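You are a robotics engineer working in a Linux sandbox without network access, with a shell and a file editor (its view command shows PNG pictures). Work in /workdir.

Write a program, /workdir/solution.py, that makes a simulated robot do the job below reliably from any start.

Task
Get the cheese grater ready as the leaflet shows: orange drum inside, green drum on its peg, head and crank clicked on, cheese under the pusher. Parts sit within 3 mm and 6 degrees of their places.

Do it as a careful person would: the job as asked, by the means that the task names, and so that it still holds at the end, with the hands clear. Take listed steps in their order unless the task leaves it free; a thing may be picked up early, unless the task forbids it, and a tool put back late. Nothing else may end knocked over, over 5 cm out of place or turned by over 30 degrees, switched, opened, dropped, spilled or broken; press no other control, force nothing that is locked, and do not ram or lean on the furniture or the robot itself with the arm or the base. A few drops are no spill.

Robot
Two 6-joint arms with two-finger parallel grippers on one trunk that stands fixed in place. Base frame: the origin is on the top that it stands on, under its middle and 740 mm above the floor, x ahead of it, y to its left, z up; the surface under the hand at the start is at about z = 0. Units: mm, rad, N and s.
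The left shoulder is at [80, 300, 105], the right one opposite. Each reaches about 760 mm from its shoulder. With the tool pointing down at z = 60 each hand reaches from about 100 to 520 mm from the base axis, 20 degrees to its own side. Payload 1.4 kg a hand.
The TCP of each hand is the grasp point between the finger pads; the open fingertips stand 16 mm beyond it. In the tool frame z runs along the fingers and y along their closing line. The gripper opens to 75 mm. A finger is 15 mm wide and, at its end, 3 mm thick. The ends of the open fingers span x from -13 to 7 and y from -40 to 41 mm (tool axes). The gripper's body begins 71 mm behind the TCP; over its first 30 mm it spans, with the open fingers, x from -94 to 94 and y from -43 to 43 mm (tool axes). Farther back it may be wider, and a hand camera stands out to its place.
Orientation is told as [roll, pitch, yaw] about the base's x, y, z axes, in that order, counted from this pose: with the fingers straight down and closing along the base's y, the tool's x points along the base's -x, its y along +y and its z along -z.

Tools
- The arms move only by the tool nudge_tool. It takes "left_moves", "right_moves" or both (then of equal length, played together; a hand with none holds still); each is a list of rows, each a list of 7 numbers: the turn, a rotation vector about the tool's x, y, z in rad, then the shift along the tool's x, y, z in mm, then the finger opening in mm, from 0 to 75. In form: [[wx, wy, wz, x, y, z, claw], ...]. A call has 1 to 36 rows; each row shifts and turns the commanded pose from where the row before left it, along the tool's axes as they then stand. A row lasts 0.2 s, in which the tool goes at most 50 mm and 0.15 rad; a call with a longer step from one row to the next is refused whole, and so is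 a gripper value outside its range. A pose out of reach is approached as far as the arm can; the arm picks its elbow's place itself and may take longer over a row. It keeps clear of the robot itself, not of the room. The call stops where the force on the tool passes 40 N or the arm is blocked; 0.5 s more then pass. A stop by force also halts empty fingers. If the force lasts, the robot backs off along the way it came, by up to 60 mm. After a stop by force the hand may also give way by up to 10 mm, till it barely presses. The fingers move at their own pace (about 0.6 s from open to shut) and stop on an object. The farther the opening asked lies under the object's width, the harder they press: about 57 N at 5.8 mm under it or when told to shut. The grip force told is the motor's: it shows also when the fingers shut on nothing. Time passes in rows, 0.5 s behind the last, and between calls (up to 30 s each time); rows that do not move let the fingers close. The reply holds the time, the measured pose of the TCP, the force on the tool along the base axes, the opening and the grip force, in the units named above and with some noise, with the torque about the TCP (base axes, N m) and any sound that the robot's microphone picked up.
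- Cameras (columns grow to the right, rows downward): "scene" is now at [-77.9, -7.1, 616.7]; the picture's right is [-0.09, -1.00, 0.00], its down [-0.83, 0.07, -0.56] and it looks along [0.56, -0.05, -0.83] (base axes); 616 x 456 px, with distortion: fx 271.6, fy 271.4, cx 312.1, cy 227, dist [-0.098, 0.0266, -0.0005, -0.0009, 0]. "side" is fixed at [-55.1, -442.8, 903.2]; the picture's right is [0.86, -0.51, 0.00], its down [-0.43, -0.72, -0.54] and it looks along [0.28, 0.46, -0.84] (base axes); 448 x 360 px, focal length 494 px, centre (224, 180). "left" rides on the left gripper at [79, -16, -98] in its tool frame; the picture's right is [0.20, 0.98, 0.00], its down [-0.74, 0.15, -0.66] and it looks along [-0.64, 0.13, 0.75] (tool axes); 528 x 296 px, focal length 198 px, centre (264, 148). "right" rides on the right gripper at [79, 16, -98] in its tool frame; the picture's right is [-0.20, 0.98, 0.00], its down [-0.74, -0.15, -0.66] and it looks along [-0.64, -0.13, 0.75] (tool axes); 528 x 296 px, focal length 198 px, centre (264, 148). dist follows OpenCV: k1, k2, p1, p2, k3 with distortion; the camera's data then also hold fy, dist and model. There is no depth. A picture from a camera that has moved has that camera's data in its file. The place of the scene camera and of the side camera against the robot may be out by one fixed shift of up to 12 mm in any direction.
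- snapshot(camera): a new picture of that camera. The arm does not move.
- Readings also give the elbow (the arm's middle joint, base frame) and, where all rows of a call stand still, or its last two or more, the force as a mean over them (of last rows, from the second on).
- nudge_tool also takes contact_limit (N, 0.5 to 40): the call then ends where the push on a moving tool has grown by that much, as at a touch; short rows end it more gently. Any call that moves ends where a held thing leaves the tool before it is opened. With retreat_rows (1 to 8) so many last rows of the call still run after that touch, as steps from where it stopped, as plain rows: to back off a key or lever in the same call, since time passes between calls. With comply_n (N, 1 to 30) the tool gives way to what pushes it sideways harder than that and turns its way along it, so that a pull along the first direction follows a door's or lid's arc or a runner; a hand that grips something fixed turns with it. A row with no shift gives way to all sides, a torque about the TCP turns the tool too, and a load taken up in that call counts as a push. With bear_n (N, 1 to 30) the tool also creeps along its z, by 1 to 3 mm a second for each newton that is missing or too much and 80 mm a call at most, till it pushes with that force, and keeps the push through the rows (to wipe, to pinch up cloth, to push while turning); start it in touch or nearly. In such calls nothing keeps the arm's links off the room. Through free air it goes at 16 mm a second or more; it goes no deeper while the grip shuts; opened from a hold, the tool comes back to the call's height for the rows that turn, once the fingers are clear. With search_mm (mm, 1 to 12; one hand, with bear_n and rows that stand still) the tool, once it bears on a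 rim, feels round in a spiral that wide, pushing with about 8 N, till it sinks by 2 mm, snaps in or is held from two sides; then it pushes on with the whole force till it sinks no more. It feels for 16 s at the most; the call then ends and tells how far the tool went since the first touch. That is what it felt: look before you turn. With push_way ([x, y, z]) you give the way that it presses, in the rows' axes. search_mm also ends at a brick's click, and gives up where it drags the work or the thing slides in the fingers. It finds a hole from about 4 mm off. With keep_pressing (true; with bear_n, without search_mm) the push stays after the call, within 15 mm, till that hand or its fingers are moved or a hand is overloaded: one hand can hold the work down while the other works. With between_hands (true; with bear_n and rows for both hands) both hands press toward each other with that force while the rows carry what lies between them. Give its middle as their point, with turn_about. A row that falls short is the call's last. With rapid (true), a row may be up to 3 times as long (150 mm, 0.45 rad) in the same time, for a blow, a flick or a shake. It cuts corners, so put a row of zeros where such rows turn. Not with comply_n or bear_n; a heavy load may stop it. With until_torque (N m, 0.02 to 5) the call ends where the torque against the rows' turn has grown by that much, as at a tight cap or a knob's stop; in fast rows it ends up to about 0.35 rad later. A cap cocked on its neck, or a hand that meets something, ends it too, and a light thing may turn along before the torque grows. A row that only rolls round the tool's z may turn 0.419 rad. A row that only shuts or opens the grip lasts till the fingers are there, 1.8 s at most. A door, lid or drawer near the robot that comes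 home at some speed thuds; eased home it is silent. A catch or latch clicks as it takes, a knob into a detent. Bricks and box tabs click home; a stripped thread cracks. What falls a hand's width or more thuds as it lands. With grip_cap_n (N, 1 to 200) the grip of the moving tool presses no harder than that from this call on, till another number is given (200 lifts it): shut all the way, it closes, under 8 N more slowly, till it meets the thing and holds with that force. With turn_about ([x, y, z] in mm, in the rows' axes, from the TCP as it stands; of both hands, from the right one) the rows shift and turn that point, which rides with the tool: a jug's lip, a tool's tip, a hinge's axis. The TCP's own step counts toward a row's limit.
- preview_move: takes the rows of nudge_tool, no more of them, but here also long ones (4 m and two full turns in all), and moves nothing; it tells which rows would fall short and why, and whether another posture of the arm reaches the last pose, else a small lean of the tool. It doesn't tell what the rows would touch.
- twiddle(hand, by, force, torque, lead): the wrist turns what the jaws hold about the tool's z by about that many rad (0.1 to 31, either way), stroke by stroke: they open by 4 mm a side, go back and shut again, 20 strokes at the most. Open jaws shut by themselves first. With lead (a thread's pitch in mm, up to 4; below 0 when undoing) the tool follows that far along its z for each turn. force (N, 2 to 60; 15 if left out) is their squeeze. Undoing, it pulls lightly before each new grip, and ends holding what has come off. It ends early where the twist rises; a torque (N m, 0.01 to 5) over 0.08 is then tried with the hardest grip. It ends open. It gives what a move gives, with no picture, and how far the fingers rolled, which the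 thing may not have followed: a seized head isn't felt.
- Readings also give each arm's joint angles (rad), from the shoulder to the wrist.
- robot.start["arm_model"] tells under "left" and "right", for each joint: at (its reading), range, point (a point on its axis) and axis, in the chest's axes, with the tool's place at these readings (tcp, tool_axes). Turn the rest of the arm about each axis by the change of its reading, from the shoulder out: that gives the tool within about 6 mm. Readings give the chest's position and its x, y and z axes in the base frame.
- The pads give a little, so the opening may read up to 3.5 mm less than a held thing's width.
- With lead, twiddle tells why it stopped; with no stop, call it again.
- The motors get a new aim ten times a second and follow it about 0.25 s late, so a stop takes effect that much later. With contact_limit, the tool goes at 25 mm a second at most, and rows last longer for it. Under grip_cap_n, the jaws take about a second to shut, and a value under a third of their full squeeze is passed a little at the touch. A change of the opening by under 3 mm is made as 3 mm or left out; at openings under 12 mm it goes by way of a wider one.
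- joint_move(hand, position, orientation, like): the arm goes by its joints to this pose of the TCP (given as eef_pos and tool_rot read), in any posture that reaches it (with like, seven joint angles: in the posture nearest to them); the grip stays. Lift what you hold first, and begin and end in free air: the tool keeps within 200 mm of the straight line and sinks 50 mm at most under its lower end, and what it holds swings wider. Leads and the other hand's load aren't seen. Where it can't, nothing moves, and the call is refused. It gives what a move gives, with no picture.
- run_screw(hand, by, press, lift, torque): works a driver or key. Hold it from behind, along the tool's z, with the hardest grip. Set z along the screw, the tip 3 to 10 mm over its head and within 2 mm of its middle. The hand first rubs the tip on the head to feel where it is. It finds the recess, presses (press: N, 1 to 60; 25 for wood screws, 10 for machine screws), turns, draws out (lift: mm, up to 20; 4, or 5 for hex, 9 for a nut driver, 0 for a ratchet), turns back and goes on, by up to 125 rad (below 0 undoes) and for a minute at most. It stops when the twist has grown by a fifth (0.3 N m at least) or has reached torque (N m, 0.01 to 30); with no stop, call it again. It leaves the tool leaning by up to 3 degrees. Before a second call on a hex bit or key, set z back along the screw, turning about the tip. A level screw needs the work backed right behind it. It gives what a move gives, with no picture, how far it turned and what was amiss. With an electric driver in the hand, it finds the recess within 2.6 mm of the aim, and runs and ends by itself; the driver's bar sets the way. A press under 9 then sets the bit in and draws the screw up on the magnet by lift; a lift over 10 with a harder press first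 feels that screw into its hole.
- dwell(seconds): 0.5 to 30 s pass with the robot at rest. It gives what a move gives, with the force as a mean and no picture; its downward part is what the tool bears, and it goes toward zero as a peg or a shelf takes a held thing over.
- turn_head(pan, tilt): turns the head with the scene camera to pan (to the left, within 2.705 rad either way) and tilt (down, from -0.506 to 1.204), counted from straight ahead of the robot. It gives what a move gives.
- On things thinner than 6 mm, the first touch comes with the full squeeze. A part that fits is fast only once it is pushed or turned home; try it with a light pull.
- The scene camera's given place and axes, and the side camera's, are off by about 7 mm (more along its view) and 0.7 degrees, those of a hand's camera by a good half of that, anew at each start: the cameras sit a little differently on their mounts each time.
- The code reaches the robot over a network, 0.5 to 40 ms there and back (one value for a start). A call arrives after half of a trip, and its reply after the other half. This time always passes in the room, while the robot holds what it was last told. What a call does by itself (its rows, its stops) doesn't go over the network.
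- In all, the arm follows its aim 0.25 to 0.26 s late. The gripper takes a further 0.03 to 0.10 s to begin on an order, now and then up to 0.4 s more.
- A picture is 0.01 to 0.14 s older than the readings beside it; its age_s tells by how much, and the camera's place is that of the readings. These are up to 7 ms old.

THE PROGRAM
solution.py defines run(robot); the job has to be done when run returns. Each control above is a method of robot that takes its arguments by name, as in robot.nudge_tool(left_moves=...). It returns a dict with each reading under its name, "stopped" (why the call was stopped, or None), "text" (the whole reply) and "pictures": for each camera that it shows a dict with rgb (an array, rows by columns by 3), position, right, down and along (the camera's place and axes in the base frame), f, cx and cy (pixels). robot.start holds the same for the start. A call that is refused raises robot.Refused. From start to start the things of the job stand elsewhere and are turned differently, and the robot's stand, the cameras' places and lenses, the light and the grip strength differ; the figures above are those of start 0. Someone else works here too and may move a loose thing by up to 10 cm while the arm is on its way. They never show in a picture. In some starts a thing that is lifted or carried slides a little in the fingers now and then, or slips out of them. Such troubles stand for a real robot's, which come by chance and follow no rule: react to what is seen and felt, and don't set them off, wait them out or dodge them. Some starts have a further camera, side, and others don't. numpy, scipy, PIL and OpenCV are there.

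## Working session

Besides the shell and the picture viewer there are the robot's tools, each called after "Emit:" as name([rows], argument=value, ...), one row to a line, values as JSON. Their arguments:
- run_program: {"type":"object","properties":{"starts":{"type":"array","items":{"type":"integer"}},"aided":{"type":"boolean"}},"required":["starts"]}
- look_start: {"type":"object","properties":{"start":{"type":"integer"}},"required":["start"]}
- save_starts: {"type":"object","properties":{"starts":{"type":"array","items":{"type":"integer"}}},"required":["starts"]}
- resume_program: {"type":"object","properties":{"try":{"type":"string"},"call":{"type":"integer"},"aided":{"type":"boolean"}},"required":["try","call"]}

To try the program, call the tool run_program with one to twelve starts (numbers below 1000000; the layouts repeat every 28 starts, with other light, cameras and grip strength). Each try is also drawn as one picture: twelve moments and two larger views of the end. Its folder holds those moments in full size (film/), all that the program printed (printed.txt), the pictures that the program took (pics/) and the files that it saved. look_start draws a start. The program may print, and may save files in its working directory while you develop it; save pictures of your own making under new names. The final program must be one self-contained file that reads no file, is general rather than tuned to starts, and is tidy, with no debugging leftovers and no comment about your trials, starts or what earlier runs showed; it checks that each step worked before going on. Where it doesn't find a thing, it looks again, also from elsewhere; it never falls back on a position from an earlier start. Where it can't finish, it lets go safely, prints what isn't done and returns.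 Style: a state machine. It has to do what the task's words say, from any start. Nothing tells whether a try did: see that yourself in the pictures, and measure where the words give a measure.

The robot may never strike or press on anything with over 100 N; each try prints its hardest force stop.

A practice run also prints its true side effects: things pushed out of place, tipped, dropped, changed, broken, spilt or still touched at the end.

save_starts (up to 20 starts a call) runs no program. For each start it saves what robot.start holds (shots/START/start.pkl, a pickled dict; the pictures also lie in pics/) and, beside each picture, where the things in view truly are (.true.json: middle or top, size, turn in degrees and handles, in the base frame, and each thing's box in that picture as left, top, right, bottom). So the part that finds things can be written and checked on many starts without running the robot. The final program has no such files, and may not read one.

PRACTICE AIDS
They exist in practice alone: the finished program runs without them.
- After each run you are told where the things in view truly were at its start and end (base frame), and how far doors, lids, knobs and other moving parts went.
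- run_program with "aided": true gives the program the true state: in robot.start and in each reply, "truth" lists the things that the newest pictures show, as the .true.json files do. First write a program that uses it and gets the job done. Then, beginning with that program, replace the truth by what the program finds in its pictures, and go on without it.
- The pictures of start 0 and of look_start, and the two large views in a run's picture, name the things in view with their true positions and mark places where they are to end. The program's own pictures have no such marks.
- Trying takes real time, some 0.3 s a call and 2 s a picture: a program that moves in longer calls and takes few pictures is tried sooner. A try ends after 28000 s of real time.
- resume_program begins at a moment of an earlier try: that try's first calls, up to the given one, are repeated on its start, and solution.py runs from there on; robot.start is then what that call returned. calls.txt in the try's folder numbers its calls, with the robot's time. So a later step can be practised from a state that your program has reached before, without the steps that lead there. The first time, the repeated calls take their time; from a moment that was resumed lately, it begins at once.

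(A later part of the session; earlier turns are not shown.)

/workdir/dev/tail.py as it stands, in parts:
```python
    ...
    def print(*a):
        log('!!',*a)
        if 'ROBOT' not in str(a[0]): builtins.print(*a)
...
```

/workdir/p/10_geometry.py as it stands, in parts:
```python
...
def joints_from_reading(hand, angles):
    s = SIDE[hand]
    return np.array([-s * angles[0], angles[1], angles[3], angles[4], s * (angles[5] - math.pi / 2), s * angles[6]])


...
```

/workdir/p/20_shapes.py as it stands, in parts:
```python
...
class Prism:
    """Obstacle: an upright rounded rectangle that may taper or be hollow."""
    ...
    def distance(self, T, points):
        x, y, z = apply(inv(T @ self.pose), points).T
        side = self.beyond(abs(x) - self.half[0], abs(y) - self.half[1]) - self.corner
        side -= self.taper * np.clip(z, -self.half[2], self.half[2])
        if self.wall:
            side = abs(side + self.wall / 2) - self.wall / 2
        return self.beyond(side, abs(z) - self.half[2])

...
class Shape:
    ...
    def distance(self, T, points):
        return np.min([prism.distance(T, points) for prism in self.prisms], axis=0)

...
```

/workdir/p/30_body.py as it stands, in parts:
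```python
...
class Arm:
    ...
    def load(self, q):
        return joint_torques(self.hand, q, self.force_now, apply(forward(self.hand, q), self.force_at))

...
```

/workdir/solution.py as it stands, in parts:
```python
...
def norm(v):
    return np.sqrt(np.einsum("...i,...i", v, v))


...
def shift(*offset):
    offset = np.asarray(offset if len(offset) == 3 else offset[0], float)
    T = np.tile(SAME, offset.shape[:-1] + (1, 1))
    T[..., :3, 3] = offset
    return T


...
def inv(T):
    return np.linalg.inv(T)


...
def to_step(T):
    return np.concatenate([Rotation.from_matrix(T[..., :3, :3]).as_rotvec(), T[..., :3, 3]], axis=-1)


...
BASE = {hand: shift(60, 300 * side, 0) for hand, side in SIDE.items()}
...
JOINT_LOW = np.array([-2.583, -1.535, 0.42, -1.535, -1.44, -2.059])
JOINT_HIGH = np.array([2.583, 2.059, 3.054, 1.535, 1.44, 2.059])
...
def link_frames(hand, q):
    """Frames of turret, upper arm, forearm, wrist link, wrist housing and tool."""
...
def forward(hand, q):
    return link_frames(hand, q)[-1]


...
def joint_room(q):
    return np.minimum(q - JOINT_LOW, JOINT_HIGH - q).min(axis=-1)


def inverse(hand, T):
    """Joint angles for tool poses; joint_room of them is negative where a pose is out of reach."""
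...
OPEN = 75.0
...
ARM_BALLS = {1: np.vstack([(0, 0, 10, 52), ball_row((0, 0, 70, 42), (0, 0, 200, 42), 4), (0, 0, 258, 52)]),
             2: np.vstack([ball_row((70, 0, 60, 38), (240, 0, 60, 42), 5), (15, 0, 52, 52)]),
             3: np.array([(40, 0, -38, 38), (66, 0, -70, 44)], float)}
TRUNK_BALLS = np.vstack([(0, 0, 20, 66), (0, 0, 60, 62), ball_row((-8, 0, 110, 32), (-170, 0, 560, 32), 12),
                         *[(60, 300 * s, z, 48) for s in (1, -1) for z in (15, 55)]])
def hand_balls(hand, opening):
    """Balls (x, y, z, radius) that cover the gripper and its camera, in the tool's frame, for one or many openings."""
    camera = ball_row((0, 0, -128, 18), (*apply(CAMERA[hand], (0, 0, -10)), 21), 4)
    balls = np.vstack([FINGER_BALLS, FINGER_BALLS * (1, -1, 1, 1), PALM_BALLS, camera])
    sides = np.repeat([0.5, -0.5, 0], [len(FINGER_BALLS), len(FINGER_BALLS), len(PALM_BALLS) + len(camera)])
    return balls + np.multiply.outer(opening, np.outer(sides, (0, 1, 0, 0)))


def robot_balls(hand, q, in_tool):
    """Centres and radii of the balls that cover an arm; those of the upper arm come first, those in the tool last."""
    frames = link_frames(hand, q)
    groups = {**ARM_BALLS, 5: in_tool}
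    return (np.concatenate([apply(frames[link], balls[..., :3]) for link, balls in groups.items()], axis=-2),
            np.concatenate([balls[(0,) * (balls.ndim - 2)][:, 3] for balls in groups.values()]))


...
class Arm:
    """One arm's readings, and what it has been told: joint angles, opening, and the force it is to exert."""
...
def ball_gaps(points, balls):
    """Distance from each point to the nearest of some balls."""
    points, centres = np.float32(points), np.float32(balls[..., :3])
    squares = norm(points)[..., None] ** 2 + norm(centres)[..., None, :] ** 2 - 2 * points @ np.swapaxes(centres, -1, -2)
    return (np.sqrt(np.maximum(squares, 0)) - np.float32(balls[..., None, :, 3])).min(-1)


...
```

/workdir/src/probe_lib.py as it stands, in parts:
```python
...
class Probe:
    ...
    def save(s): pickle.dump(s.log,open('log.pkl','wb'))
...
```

```bash
cd /workdir; ls shots/3 shots/3/pics | head -20; python3 - <<'E'
import json,glob
f=sorted(glob.glob('shots/3/pics/*scene.true.json'))[0]
d=json.load(open(f))
for t in (d if isinstance(d,list) else d.get('things',d)): print(str(t)[:330])
E
ls runs/020_start3 | head -20
```

```text
shots/3:
pics
start.pkl

shots/3/pics:
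000_left.json
000_left.png
000_left.true.json
000_right.json
000_right.png
000_right.true.json
000_scene.json
000_scene.png
000_scene.true.json
000_side.json
000_side.png
000_side.true.json
{'name': 'grater stand', 'centre': [213.0, -110.0, 64.0], 'size': [200.0, 180.0, 108.0], 'yaw': 13.0, 'tilt': 1, 'foot_top_z': [8.0, 121.0], 'box': [255, 250, 391, 316]}
{'name': 'catch cup', 'centre': [390.0, 63.0, 41.0], 'size': [88.0, 86.0, 58.0], 'yaw': -91.0, 'tilt': 0, 'foot_top_z': [12.0, 70.0], 'box': [313, 205, 350, 242]}
{'name': 'coarse drum', 'centre': [221.0, 231.0, 73.0], 'size': [58.0, 58.0, 121.0], 'yaw': 161.0, 'tilt': 0, 'foot_top_z': [12.0, 133.0], 'box': [213, 182, 241, 238]}
{'name': 'fine drum', 'centre': [353.0, -297.0, 73.0], 'size': [58.0, 58.0, 121.0], 'yaw': 94.0, 'tilt': 0, 'foot_top_z': [12.0, 133.0], 'box': [441, 235, 481, 310]}
{'name': 'cheddar cube', 'centre': [217.0, -353.0, 30.0], 'size': [36.0, 36.0, 36.0], 'yaw': -90.0, 'tilt': 0, 'foot_top_z': [12.0, 48.0], 'box': [419, 315, 456, 355]}
{'name': 'food pusher', 'centre': [428.0, 158.0, 44.0], 'size': [52.0, 46.0, 64.0], 'yaw': 177.0, 'tilt': 0, 'foot_top_z': [12.0, 76.0], 'box': [303, 193, 331, 225]}
{'name': 'grater head', 'centre': [234.0, 84.0, 83.0], 'size': [86.0, 64.0, 141.0], 'yaw': -14.0, 'tilt': 0, 'foot_top_z': [12.0, 153.0], 'box': [244, 182, 295, 255]}
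{'name': 'grater crank', 'centre': [239.0, -458.0, 35.0], 'size': [89.0, 26.0, 46.0], 'yaw': 0.0, 'tilt': 0, 'foot_top_z': [12.0, 58.0], 'box': [486, 330, 534, 388]}
{'name': 'short beech board', 'centre': [316.0, -125.0, 6.0], 'size': [720.0, 280.0, 12.0], 'yaw': -91.0, 'tilt': 0, 'foot_top_z': [0.0, 12.0], 'box': [213, 212, 593, 411]}
{'name': 'cheese grater leaflet', 'centre': [593.0, -135.0, 133.0], 'size': [420.0, 193.0, 265.0], 'yaw': -93.0, 'tilt': 0, 'foot_top_z': [0.0, 265.0], 'box': [392, 117, 583, 291]}
calls.txt
events.pkl
film
film.png
log.pkl
pics
printed.txt
solution.py
trace.txt
```

```bash
cd /workdir; cat dev/rec.py; grep -h "ROBOT" runs/020_start{5,7}/trace.txt | cut -c1-420 | sort | uniq -c | sort -rn | head -6; cat p/40_pictures.py | head -100
```

```text
import pickle, time, traceback
class Recorder:
    """dev only: logs every call"""
    def __init__(s,robot): s.robot=robot; s.start=robot.start; s.Refused=robot.Refused; s.log=[('start',{},s.pack(robot.start))]; s.truth={t['name']:t for t in robot.start.get('truth') or []}; s.clock=0
    def pack(s,r):
        r=dict(r); r['pictures']={c:{**p,'rgb':cv2.imencode('.png',p['rgb'])[1]} for c,p in (r.get('pictures') or {}).items()}; return r
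    def __getattr__(s,name):
        def call(**kw):
            r=getattr(s.robot,name)(**kw); s.log.append((name,kw,s.pack(r))); s.clock=r.get('clock',s.clock)
            for t in r.get('truth') or []: s.truth[t['name']]=t
            odd=[f'{k}: {r[k]}' for k in r if 'reach' in k or 'sound' in k or 'heard' in k]+[l for l in r['text'].split('\n') if 'click' in l or 'thud' in l]
            if r.get('stopped') or odd: print(f'  [{len(s.log)-1}] ROBOT',r.get('stopped'),odd)
            return r
        return call
      1 !!   [745] ROBOT None ["right hand out of reach, approached as far as the arm can: row 2 (row 2: the arm would meet the robot's body; short by 4.0 mm and 0.0 rad)"]
      1 !!   [743] ROBOT None ["right hand out of reach, approached as far as the arm can: row 1 (row 1: the arm would meet the robot's body; short by 23.0 mm and 0.105 rad)"]
      1 !!   [740] ROBOT None ["right hand out of reach, approached as far as the arm can: row 1 (row 1: the arm would meet the robot's body; short by 26.0 mm and 0.122 rad)"]
      1 !!   [738] ROBOT None ["right hand out of reach, approached as far as the arm can: row 1 (row 1: the arm would meet the robot's body; short by 26.0 mm and 0.087 rad)"]
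      1 !!   [736] ROBOT None ["right hand out of reach, approached as far as the arm can: row 1 (row 1: the arm would meet the robot's body; short by 25.0 mm and 0.052 rad)"]
      1 !!   [734] ROBOT None ["right hand out of reach, approached as far as the arm can: row 2 (row 2: the arm would meet the robot's body; short by 5.0 mm and 0.0 rad)"]
# ---------------------------------------------------------------- pictures

# For each colour: the mean and the spread of its red-green and green-blue shares.
HUES = np.array([(.43, .045, .15, .04), (-.13, .24, .08, .09), (.28, .18, .07, .05), (.17, .24, .05, .06), (.03, .04, .035, .035),
                 (.07, .08, .06, .05), (.085, .09, .04, .035), (.08, .09, .04, .035), (.03, .04, .035, .035),
                 (.02, .01, .05, .04)], np.float32)


def chroma(rgb):
    return (rgb[..., :2] - rgb[..., 1:]) / (rgb[..., :1] + rgb[..., 1:2] + rgb[..., 2:] + 15)


def likeness(shares, hue):
    gap = (shares - hue[..., :2]) / hue[..., 2:]
    return np.exp(-0.5 * (gap[..., 0] ** 2 + gap[..., 1] ** 2))


def balancing_gains(rgb):
    """Gains for a camera's three channels that give the wood in its picture the usual hue."""
    rgb = np.float32(rgb).reshape(-1, 3)
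    wood = rgb[(likeness(chroma(rgb), HUES[WOOD]) > 0.35) & (rgb.sum(1) > 150)]
    if len(wood) < len(rgb) / 20:
        return np.ones(3, np.float32)
    return np.float32((0.427, 0.334, 0.239) / np.median(wood / wood.sum(1, keepdims=True), axis=0))


class Picture:
    """An undistorted, colour-balanced picture, with the camera's pose as read and the arms' postures at the time."""

    def __init__(self, camera, data, gains, postures):
        self.camera, self.postures, self.f = camera, postures, data["f"]
        self.centre = np.array([data["cx"], data["cy"]]) - 0.5
        self.lens = np.array([[self.f, 0, self.centre[0]], [0, self.f, self.centre[1]], [0, 0, 1]])
        self.rgb = np.float32(data["rgb"]) * gains
        if "dist" in data:
            bent = self.lens + np.diag([0, data["fy"] - self.f, 0])
            self.rgb = cv2.undistort(self.rgb, bent, np.array(data["dist"], float), None, self.lens)
        self.size = np.array(self.rgb.shape[1::-1])
        self.given = shift(data["position"])
        self.given[:3, :3] = Rotation.from_matrix(np.column_stack([data["right"], data["down"], data["along"]])).as_matrix()
        if camera in HANDS:
            postures[camera] = postures[camera]._replace(q=inverse(camera, self.given @ inv(CAMERA[camera])))
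        self.robot_depth, self.marked_from = None, SAME

    def pixels(self, points):
        return points[..., :2] / np.maximum(points[..., 2:], 1) * self.f + self.centre

    def paint(self, canvas, mesh, T, value, faces=True):
        """Fills the silhouette of a mesh whose pose in the camera's frame is T."""
        corners = apply(T, mesh.vertices)[mesh.faces[mesh.facing(inv(T)[:3, 3]) & faces]]
        for triangle in np.int32(self.pixels(corners[corners[..., 2].max(1) > 10]).round()):
            cv2.fillConvexPoly(canvas, triangle, value)

    def mark_robot(self, balls, radii, tool):
        """Notes for each pixel the depth from which the robot blocks the view; all is given in the camera's frame."""
        depth = np.full(self.rgb.shape[:2], 1e4, np.float32)
        across = unit(cross(balls, Y))
        rims = circle(1, 0, 12)[:, :2] @ np.stack([across, cross(across, unit(balls))], 1) * radii[:, None, None]
        rims = np.int32(self.pixels(balls[:, None] + rims))
        for k in np.argsort(-balls[:, 2]):
            if balls[k, 2] > radii[k] / 2:
                cv2.fillConvexPoly(depth, rims[k], balls[k, 2])
        if self.camera in HANDS:
            self.paint(depth, gripper_mesh(self.postures[self.camera].width), tool, 140)
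        self.robot_depth = cv2.erode(depth, np.ones((7, 7)))

    def shows(self, pixels, depth):
        u, v = np.clip(pixels.round(), 0, self.size - 1).astype(int).T
        return (depth > 10) & (pixels > 2).all(1) & (pixels < self.size - 3).all(1) & (depth < self.robot_depth[v, u])

    def colours_at(self, pixels):
        return cv2.remap(self.rgb, np.float32(pixels), None, cv2.INTER_LINEAR, borderMode=cv2.BORDER_REPLICATE)

    def colour_map(self, colour):
        """How much each pixel speaks for a colour. White and the board are told by their brightness too, and the leaflet
        by there being no wood to see where it stands."""
        shares, light = chroma(self.rgb), self.rgb.sum(-1)
        alike, wood = likeness(shares, HUES[colour]), likeness(shares, HUES[WOOD]) > 0.55
        light /= np.percentile(np.r_[light[wood], 300], 90)
        special = {WHITE: np.clip(2 * alike ** 2 * np.clip(light / 0.3 - 1, 0, 1) - 0.2, 0, 1), WOOD: wood,
                   BEECH: wood * np.clip((light - 0.75) / 0.4, -1, 1), PAPER: np.where(wood, -2, alike)}
        return np.float32(special.get(colour, np.clip(2 * alike - 0.2, 0, 1)))

    def find_edges(self, pixels, normals, colours, outline, reach):
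        """How far along each outward normal the likeliest edge of that colour lies, and how clear it is (0 to 1)."""
        steps = np.arange(-reach - 3, reach + 4)
        line = pixels[:, None] + normals[:, None] * steps[:, None]
        profile = sum(self.colours_at(line + aside * normals[:, None, ::-1] * (1, -1)) for aside in (-1, 0, 1)) / 3
        shares, light = chroma(profile), np.log(profile.sum(-1) + 30)
        contrast = np.hypot(light[:, 4:-2] - light[:, 2:-4], 4 * norm(shares[:, 4:-2] - shares[:, 2:-4]))
        slope = norm(profile[:, 2:] - profile[:, :-2])
        alike = likeness(shares, HUES[colours, None])
        merit = contrast / (contrast + 0.25) * (slope[:, 2:-2] >= slope[:, 1:-3]) * (slope[:, 2:-2] > slope[:, 3:-1])
        merit *= (0.1 + np.sqrt(alike[:, 1:-5])) * np.where(outline[:, None], 1.2 - 0.7 * alike[:, 5:-1], 1)
        i, k = np.arange(len(pixels)), (merit * np.exp(-(steps[3:-3] / reach) ** 2)).argmax(1)
        a, b, c = slope[i, k + 1], slope[i, k + 2], slope[i, k + 3]
        offset = steps[k + 3] + np.clip((a - c) / (2 * (a - 2 * b + c) - 1e-6), -0.5, 0.5)
        return offset, np.clip(2 * merit[i, k] - 0.1, 0, 1) * (contrast[i, k] > 0.08)
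```

```bash
cd /workdir; cat > dev/tail_guard.py <<'E'


def run(robot):
    import pickle
    hand='right'; arm=Arm(hand,robot.start); T0=forward(hand,arm.q); rng=np.random.default_rng(1)
    q=rng.uniform(JOINT_LOW+.05,JOINT_HIGH-.05,(400000,6)); q[:,0]=rng.uniform(-1.9,1.9,len(q))
    T=forward(hand,q); wrist=link_frames(hand,q*(0,1,1,1,1,1))[4][:,0,3]-60
    ok=(T[:,2,3]>10)&(T[:,2,3]<330)&(T[:,2,2]<0.2)&(T[:,0,3]>60)&(wrist>45)&(norm(T[:,:2,3]-BASE[hand][:2,3])<400)
    q=q[ok][:20000]; c,r=robot_balls(hand,q,hand_balls(hand,OPEN))
    upper,tool=len(ARM_BALLS[1]),sum(map(len,ARM_BALLS.values()))
    own=np.dstack([c[:,:upper+3],np.broadcast_to(r[:upper+3],(len(q),upper+3))])
    g=np.minimum((ball_gaps(c[:,tool:],own)-r[tool:]).min(1),(ball_gaps(c[:,upper-1:],TRUNK_BALLS)-r[upper-1:]).min(1))
    q=q[(g>0)&(g<85)&((c[...,2]-r).min(1)>0)][:500]; out=[]
    for each in q:
        T=forward(hand,each); u=np.array([math.cos(each[0]),math.sin(each[0]),0])
        mids=[shift(u*a+Z*b+X*c)@T for a,b,c in ((120,60,40),(80,80,40),(80,0,40),(40,60,0),(0,0,0))]
        mid=[m for m in mids if joint_room(inverse(hand,m))>0.02][0]; qm=inverse(hand,mid)
        way=[T0]+[forward(hand,arm.q+(qm-arm.q)*s) for s in (.33,.66,1)]+[T]
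        rows=[[*map(float,to_step(inv(a)@b)),75.0] for a,b in zip(way,way[1:])]
        try: t=robot.preview_move(right_moves=rows)['text']
        except robot.Refused as e: t='REFUSED '+str(e)
        out.append((each,t))
    pickle.dump(out,open('guard.pkl','wb')); print(len(out)); print(out[0][1][:400])
E
cat p/00* p/10* p/20* p/30* p/40* p/45* p/60* dev/tail_guard.py > solution.py
```

```text
(no output)
```

Emit:
run_program(starts=[5], aided=true)

```text
start 5: the program ran to its end; ended at 3 s after 500 calls; force stops 0; side effects: none; picture: runs/021_start5/film.png
truly, at the start (base frame, mm): grater stand middle [206.0, -83.0, 64.0], turned 0.0 degrees; catch cup middle [383.0, 127.0, 41.0], turned -89.0 degrees; coarse drum middle [199.0, 221.0, 73.0], turned -74.0 degrees; fine drum middle [351.0, -219.0, 73.0], turned 89.0 degrees; cheddar cube middle [254.0, -398.0, 30.0], turned 25.0 degrees; food pusher middle [343.0, 272.0, 44.0], turned 32.0 degrees; grater head middle [277.0, 80.0, 83.0], turned -86.0 degrees; grater crank middle [192.0, -257.0, 35.0], turned -9.0 degrees; short beech board middle [317.0, -64.0, 6.0], turned -89.0 degrees; cheese grater leaflet middle [602.0, -88.0, 133.0], turned -87.0 degrees
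truly, at the end (base frame, mm): grater stand middle [206.0, -83.0, 64.0], turned 0.0 degrees; catch cup middle [383.0, 127.0, 41.0], turned -89.0 degrees; coarse drum middle [199.0, 221.0, 73.0], turned -74.0 degrees; fine drum middle [351.0, -219.0, 73.0], turned 89.0 degrees; cheddar cube middle [254.0, -398.0, 30.0], turned 25.0 degrees; food pusher middle [343.0, 272.0, 44.0], turned 32.0 degrees; grater head middle [277.0, 80.0, 83.0], turned -86.0 degrees; grater crank middle [192.0, -257.0, 35.0], turned -9.0 degrees; short beech board middle [317.0, -64.0, 6.0], turned -89.0 degrees; cheese grater leaflet middle [602.0, -88.0, 133.0], turned -87.0 degrees
500
every row is in reach
```

```bash
cd /workdir/dev; cat plib.py; cat > guard.py <<'E'
from plib import *
import pickle,re,collections
out=pickle.load(open('../runs/021_start5/guard.pkl','rb'))
C=collections.Counter(re.sub(r'[-\d.]+','#',t)[:260] for q,t in out)
for k,v in C.most_common(6): print(v,k)
E
OMP_NUM_THREADS=1 python3 guard.py
```

```text
import pickle,glob,sys,time,json,os
for _f in sorted(glob.glob('/workdir/p/[0-8]*.py')): exec(compile(open(_f).read(),_f,'exec'))
from mont import mont,lab
np.set_printoptions(precision=2,suppress=True,linewidth=170)
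492 every row is in reach
3 right hand would fall short: row # (row #: the arm would meet the robot's body; short by # mm and # rad; no clear posture reaches the last pose from here; it does with the tool turned by [#, #, #] rad about the base axes)
3 right hand would fall short: row # (row #: the arm would meet the other arm; short by # mm and # rad; another posture of the arm reaches the last pose)
1 right hand would fall short: row # (row #: joint # at its end (# is at the shoulder); short by # mm and # rad; another posture of the arm reaches the last pose)
1 right hand would fall short: row # (row #: the arm would meet the robot's body; short by # mm and # rad; another posture of the arm reaches the last pose)
```

```bash
cd /workdir/dev; cat > guard.py <<'E'
from plib import *
import pickle,re,collections
out=pickle.load(open('../runs/021_start5/guard.pkl','rb'))
hand='right'
def info(q,hand='right',op=OPEN):
    q=q[None]; c,r=robot_balls(hand,q,hand_balls(hand,op))
    upper,tool=len(ARM_BALLS[1]),sum(map(len,ARM_BALLS.values()))
    own=np.dstack([c[:,:upper+3],np.broadcast_to(r[:upper+3],(len(q),upper+3))])
    g1=(ball_gaps(c[:,tool:],own)-r[tool:])[0]; g2=(ball_gaps(c[:,upper-1:],TRUNK_BALLS)-r[upper-1:])[0]
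    return f'q{q[0]} own {g1.min():.0f}@{g1.argmin()} trunk {g2.min():.0f}@{g2.argmin()+upper-1-tool} at {c[0,g2.argmin()+upper-1].round()} tcp {forward(hand,q)[0,:3,3].round()}',min(g1.min(),g2.min())
for q,t in out:
    if 'every' not in t: print(info(q)[0],t[28:120])
ok=sorted([info(q)[::-1] for q,t in out if 'every' in t])
for g,s in ok[:8]: print('OK',s)
print(np.histogram([g for g,s in ok],range(0,91,10))[0])
for st in (5,7):
    log,snaps=pickle.load(open(f'../runs/020_start{st}/log.pkl','rb')); n=0
    for i,(name,kw,r) in enumerate(log):
        k=[k for k in r if 'reach' in k]
        if k and 'body' in r[k[0]] and n<4:
            n+=1; h=k[0].split()[0]; print(st,i,info(joints_from_reading(h,r[h+'_joint angles']),h,r[h+'_grip_width'])[0],r[k[0]][:20],r[k[0]][-35:])
E
OMP_NUM_THREADS=1 python3 guard.py
```

```text
q[ 1.34 -1.13  2.97  0.28 -0.16  0.35] own 11@67 trunk 19@71 at [ 113. -233.   33.] tcp [ 148. -102.   50.]  row 4 (row 4: the arm would meet the robot's body; short by 22.0 mm and 0.0 rad; no clear p
q[ 1.38  0.14  1.74  0.79 -0.98 -0.26] own 67@67 trunk 89@71 at [134. -40. 160.] tcp [256.  19. 171.]  row 3 (row 3: the arm would meet the other arm; short by 50.0 mm and 0.105 rad; another pos
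q[ 1.13 -1.05  2.8   0.79  0.17 -0.58] own 1@69 trunk 32@55 at [ 102. -219.   71.] tcp [  75. -147.   38.]  row 4 (row 4: the arm would meet the robot's body; short by 7.0 mm and 0.0 rad; no clear po
q[ 1.81 -0.91  2.8   0.64 -1.29 -0.37] own 0@70 trunk 3@71 at [  87. -234.   59.] tcp [ 186. -159.  115.]  row 4 (row 4: the arm would meet the robot's body; short by 28.0 mm and 0.0 rad; no clear p
q[-0.83  0.39  2.09  1.21  1.21 -1.78] own 54@67 trunk 162@51 at [ 256. -389.  109.] tcp [ 373. -390.  109.]  row 3 (row 3: joint 4 at its end (1 is at the shoulder); short by 74.0 mm and 0.646 rad; an
q[ 1.59  0.2   1.88  0.53 -1.28  0.68] own 77@67 trunk 34@67 at [ 41.  51. 237.] tcp [221.  38. 197.]  row 3 (row 3: the arm would meet the other arm; short by 9.0 mm and 0.017 rad; another post
q[ 1.61 -0.4   2.5   0.54 -0.54 -1.25] own 69@67 trunk 2@71 at [-26. -73.  95.] tcp [100. -38.  60.]  row 4 (row 4: the arm would meet the robot's body; short by 121.0 mm and 0.0 rad; another p
q[ 1.49  0.42  1.41  1.24 -0.87  0.52] own 50@67 trunk 93@67 at [ 79.  85. 277.] tcp [229.  43. 175.]  row 3 (row 3: the arm would meet the other arm; short by 9.0 mm and 0.035 rad; another post
OK q[ 0.68 -0.37  2.29  1.28 -0.05  0.37] own 1@71 trunk 54@1 at [ 134. -229.   73.] tcp [ 169. -244.   88.]
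OK q[-0.34 -0.97  2.47  0.81 -1.2  -0.14] own 1@71 trunk 51@71 at [  96. -360.  153.] tcp [ 120. -483.  206.]
OK q[ 0.1  -0.21  2.65  0.54 -0.98  0.32] own 2@71 trunk 30@71 at [ 121. -358.  107.] tcp [ 224. -431.   55.]
OK q[ 0.44 -0.07  2.36  1.34 -0.02 -0.42] own 2@42 trunk 6@29 at [ 116. -295.   56.] tcp [ 122. -254.   58.]
OK q[ 1.62 -0.14  2.56  0.5  -1.08  0.16] own 15@71 trunk 2@-1 at [ 47. -31. 168.] tcp [ 201. -114.   70.]
OK q[ 0.29 -0.94  2.56  1.32  1.03  0.01] own 4@71 trunk 51@55 at [  91. -229.  135.] tcp [  61. -151.  144.]
OK q[-0.43  0.43  2.31  1.45  0.46 -0.13] own 4@46 trunk 15@29 at [ 117. -270.   62.] tcp [ 156. -257.   70.]
OK q[-1.18 -1.27  2.56  0.18  0.4  -1.52] own 73@67 trunk 5@-3 at [-29. -86. 237.] tcp [ 232. -440.  329.]
[ 18  27  24  46  73  71 109 117   7]
5 640 q[ 1.23 -0.41  2.58  1.09 -0.4   1.29] own 22@61 trunk 45@19 at [ 122. -218.   76.] tcp [ 197. -226.   52.] row 5 (row 5: the ar  body; short by 4.0 mm and 0.0 rad)
5 642 q[ 1.23 -0.41  2.58  1.08 -0.4   1.3 ] own 22@61 trunk 45@19 at [ 123. -218.   75.] tcp [ 197. -226.   51.] row 1 (row 1: the ar dy; short by 17.0 mm and 0.035 rad)
5 644 q[ 1.22 -0.41  2.58  1.08 -0.4   1.3 ] own 22@61 trunk 45@19 at [ 123. -218.   75.] tcp [ 197. -226.   50.] row 1 (row 1: the ar dy; short by 29.0 mm and 0.087 rad)
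5 646 q[ 1.22 -0.41  2.58  1.08 -0.4   1.3 ] own 22@61 trunk 45@19 at [ 123. -218.   75.] tcp [ 197. -226.   50.] row 1 (row 1: the ar dy; short by 29.0 mm and 0.105 rad)
7 437 q[-1.82  0.1   2.2   1.38  0.29 -0.38] own 40@67 trunk 58@29 at [  80. -406.   63.] tcp [  92. -430.   74.] row 2 (row 2: the ar  body; short by 7.0 mm and 0.0 rad)
7 439 q[-1.82  0.1   2.2   1.38  0.29 -0.38] own 40@67 trunk 58@29 at [  80. -406.   63.] tcp [  92. -430.   74.] row 1 (row 1: the ar dy; short by 23.0 mm and 0.017 rad)
7 441 q[-1.73  0.1   2.34  1.23  0.37 -0.46] own 34@50 trunk 54@38 at [  99. -399.   59.] tcp [ 121. -415.   49.] row 4 (row 4: the ar dy; short by 12.0 mm and 0.017 rad)
7 443 q[-1.73  0.1   2.34  1.23  0.37 -0.46] own 34@50 trunk 54@38 at [  99. -399.   59.] tcp [ 121. -415.   49.] row 1 (row 1: the ar dy; short by 24.0 mm and 0.035 rad)
```

```bash
cd /workdir/dev; sed -n 1,60p rlib.py | cut -c1-200; python3 - <<'E'
import pickle
log,_=pickle.load(open('../runs/020_start7/log.pkl','rb'))
for i in (435,437,439,441):
    n,kw,r=log[i]; print(i,n,{k:(len(v),[round(x,2) for x in v[0]],[round(x,2) for x in v[1]]) for k,v in kw.items() if 'moves' in k},r.get('right_eef_pos'),r.get('right_grip_width'),r.get('right_ft_force'))
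E
```

```text
"""replay of dev runs"""
from vlib import *
class Run:
    def __init__(s,run,start):
        s.dir=f'/workdir/runs/{int(run):03d}_start{start}'
        s.log,s.snaps=pickle.load(open(s.dir+'/log.pkl','rb'))
        s.G={c:balancing_gains(cv2.imdecode(d['rgb'],1)) for c,d in s.log[0][2]['pictures'].items()}
    def pic(s,c,i,po):
        d=s.log[i][2]['pictures'][c]; p=Picture(c,{**d,'rgb':cv2.imdecode(d['rgb'],1)},s.G[c],{h:Posture(*v) for h,v in po.items()}); p.index=i; return p
    def at(s,i,tag='after'):
        t,k,w,P=[x for x in s.snaps if x[1]>=i and x[0].startswith(tag)][0]
        W=World([]); vars(W).update(pickle.loads(w)); W.postures={h:Posture(*v) for h,v in W.postures.items()}; s.watched=[n for n in t[7:].split(',') if n]
        return W,[s.pic(*p) for p in P]
    def truth(s,i):
        tr={}
        for _,_,r in s.log[:i+1]:
            for t in r.get('truth') or []:
                if t['name'] in TN: tr[TN[t['name']]]=t
        return tr
if __name__=='__main__':
    # rlib.py run start idx[:name[:radius[:x,y,z]]] ...
    R=Run(*sys.argv[1:3]); ims=[]
    for a in sys.argv[3:]:
        a=a.split(':'); w,P=R.at(int(a[0]))
        for p in P:
            if len(a)==1: ims.append(overlay(w,p,text=f'{p.index} {p.camera}')); continue
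            n=[n for n in SHAPES if n.startswith(a[1])][0]; rad=float(a[2]) if len(a)>2 else SHAPES[n].mesh.radius*1.2
            c=apply(inv(w.camera(p)[0])@w.pose(n),eval(a[3]) if len(a)>3 else SHAPES[n].mesh.centre); u=p.pixels(c); r=rad*p.f/c[2]
            if c[2]>10 and (u>0).all() and (u<p.size).all():
                ims.append(overlay(w,p,None,200/r,(*(u-r),*(u+r)),text=f'{p.index} {p.camera}'))
                if os.environ.get('RAW'): ims.append(overlay(w,p,['leaflet'],200/r,(*(u-r),*(u+r)),gain=float(os.environ['RAW']),text=' '))
    mont(ims,min(len(ims),3 if len(a)==1 else 4),'/workdir/dev/v.png')
435 nudge_tool {'right_moves': (7, [0.05, 0.07, 0.09, -7.02, -30.1, -4.15, 48.0], [0.03, 0.08, 0.09, -3.63, -27.36, -5.41, 48.0])} [91.6, -431.1, 75.2] 47.9 [1.2, 2.2, 0.9]
437 nudge_tool {'right_moves': (8, [-0.0, -0.01, 0.0, -1.96, 0.53, 7.0, 48.0], [-0.0, -0.01, 0.0, 1.02, 0.42, 6.91, 48.0])} [92.5, -430.1, 73.7] 47.9 [-0.2, -0.3, 0.2]
439 nudge_tool {'right_moves': (8, [-0.01, 0.02, 0.01, 4.57, 6.87, 22.27, 48.0], [-0.0, -0.0, -0.0, 1.1, -0.27, 6.87, 48.0])} [92.5, -430.0, 73.6] 47.9 [0.3, -0.3, 1.0]
441 nudge_tool {'right_moves': (8, [-0.03, 0.04, 0.02, 7.48, 12.36, 23.0, 48.0], [-0.0, -0.0, -0.0, 1.0, -0.57, 7.05, 48.0])} [121.3, -415.3, 48.5] 47.9 [-1.2, -0.1, 1.1]
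```

```bash
cd /workdir; ls runs/020_start5/film | head -20; python3 - <<'E'
from PIL import Image
import glob
f=sorted(glob.glob('runs/020_start5/film/*.png'))
ims=[Image.open(x) for x in f]; print([i.size for i in ims])
a=Image.open(f[-3]); a.save('dev/v.png')
E
```

```text
00_0s.png
01_45s.png
02_78s.png
03_132s.png
04_197s.png
05_285s.png
06_398s.png
07_564s.png
08_779s.png
09_920s.png
10_1073s.png
11_1195s.png
[(640, 400), (640, 400), (640, 400), (640, 400), (640, 400), (640, 400), (640, 400), (640, 400), (640, 400), (640, 400), (640, 400), (640, 400)]
```

View /workdir/dev/v.png

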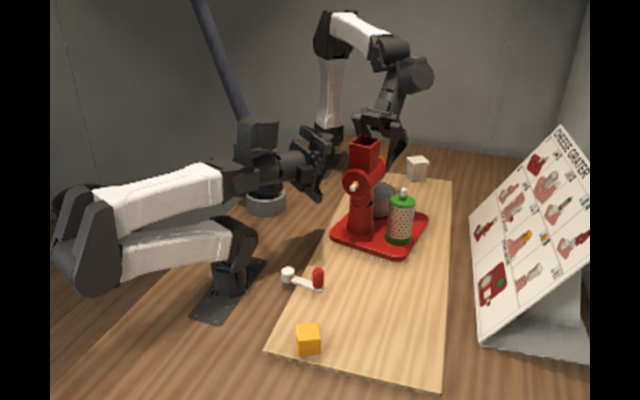

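```bash
cd /workdir/dev; cat > guard.py <<'E'
from plib import *
out=pickle.load(open('../runs/021_start5/guard.pkl','rb'))
def info(q,hand='right',op=OPEN,top=60):
    c,r=robot_balls(hand,q,hand_balls(hand,op)); c,r=c[10:],r[10:]
    return round(float((Prism(72,200,0,top).distance(BASE[hand],c)-r).min()))
for top in (45,60,70):
    print(top,'fail',sorted(info(q,top=top) for q,t in out if 'body' in t),'ok',sorted(info(q,top=top) for q,t in out if 'every' in t)[:14])
    for st in (5,7):
        log,snaps=pickle.load(open(f'../runs/020_start{st}/log.pkl','rb'))
        print('  ',st,[info(joints_from_reading('right',r['right_joint angles']),'right',r['right_grip_width'],top) for n,kw,r in log if any('reach' in k and 'body' in r[k] for k in r)][:24])
E
OMP_NUM_THREADS=1 python3 guard.py
```

```text
45 fail [-7, -6, -4, 88] ok [4, 11, 12, 15, 15, 15, 16, 21, 24, 25, 27, 28, 30, 32]
   5 [22, 21, 21, 21, 20, 22, 22, 22, 22, 14, 7, 22, 22, 22, 22, 14, 8]
   7 [16, 16, 1, 1]
60 fail [-22, -7, -6, 82] ok [-4, 3, 3, 4, 6, 9, 10, 12, 13, 15, 18, 20, 23, 25]
   5 [7, 6, 6, 6, 6, 7, 7, 7, 7, -1, 0, 7, 7, 7, 7, 0, 1]
   7 [5, 5, -1, -1]
70 fail [-30, -7, -6, 79] ok [-14, -4, -3, -1, 1, 4, 4, 8, 9, 12, 15, 15, 18, 19]
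   5 [-3, -4, -4, -4, -2, -3, -3, -3, -3, -10, 0, -3, -3, -3, -3, -8, 1]
   7 [4, 4, -3, -3]
```

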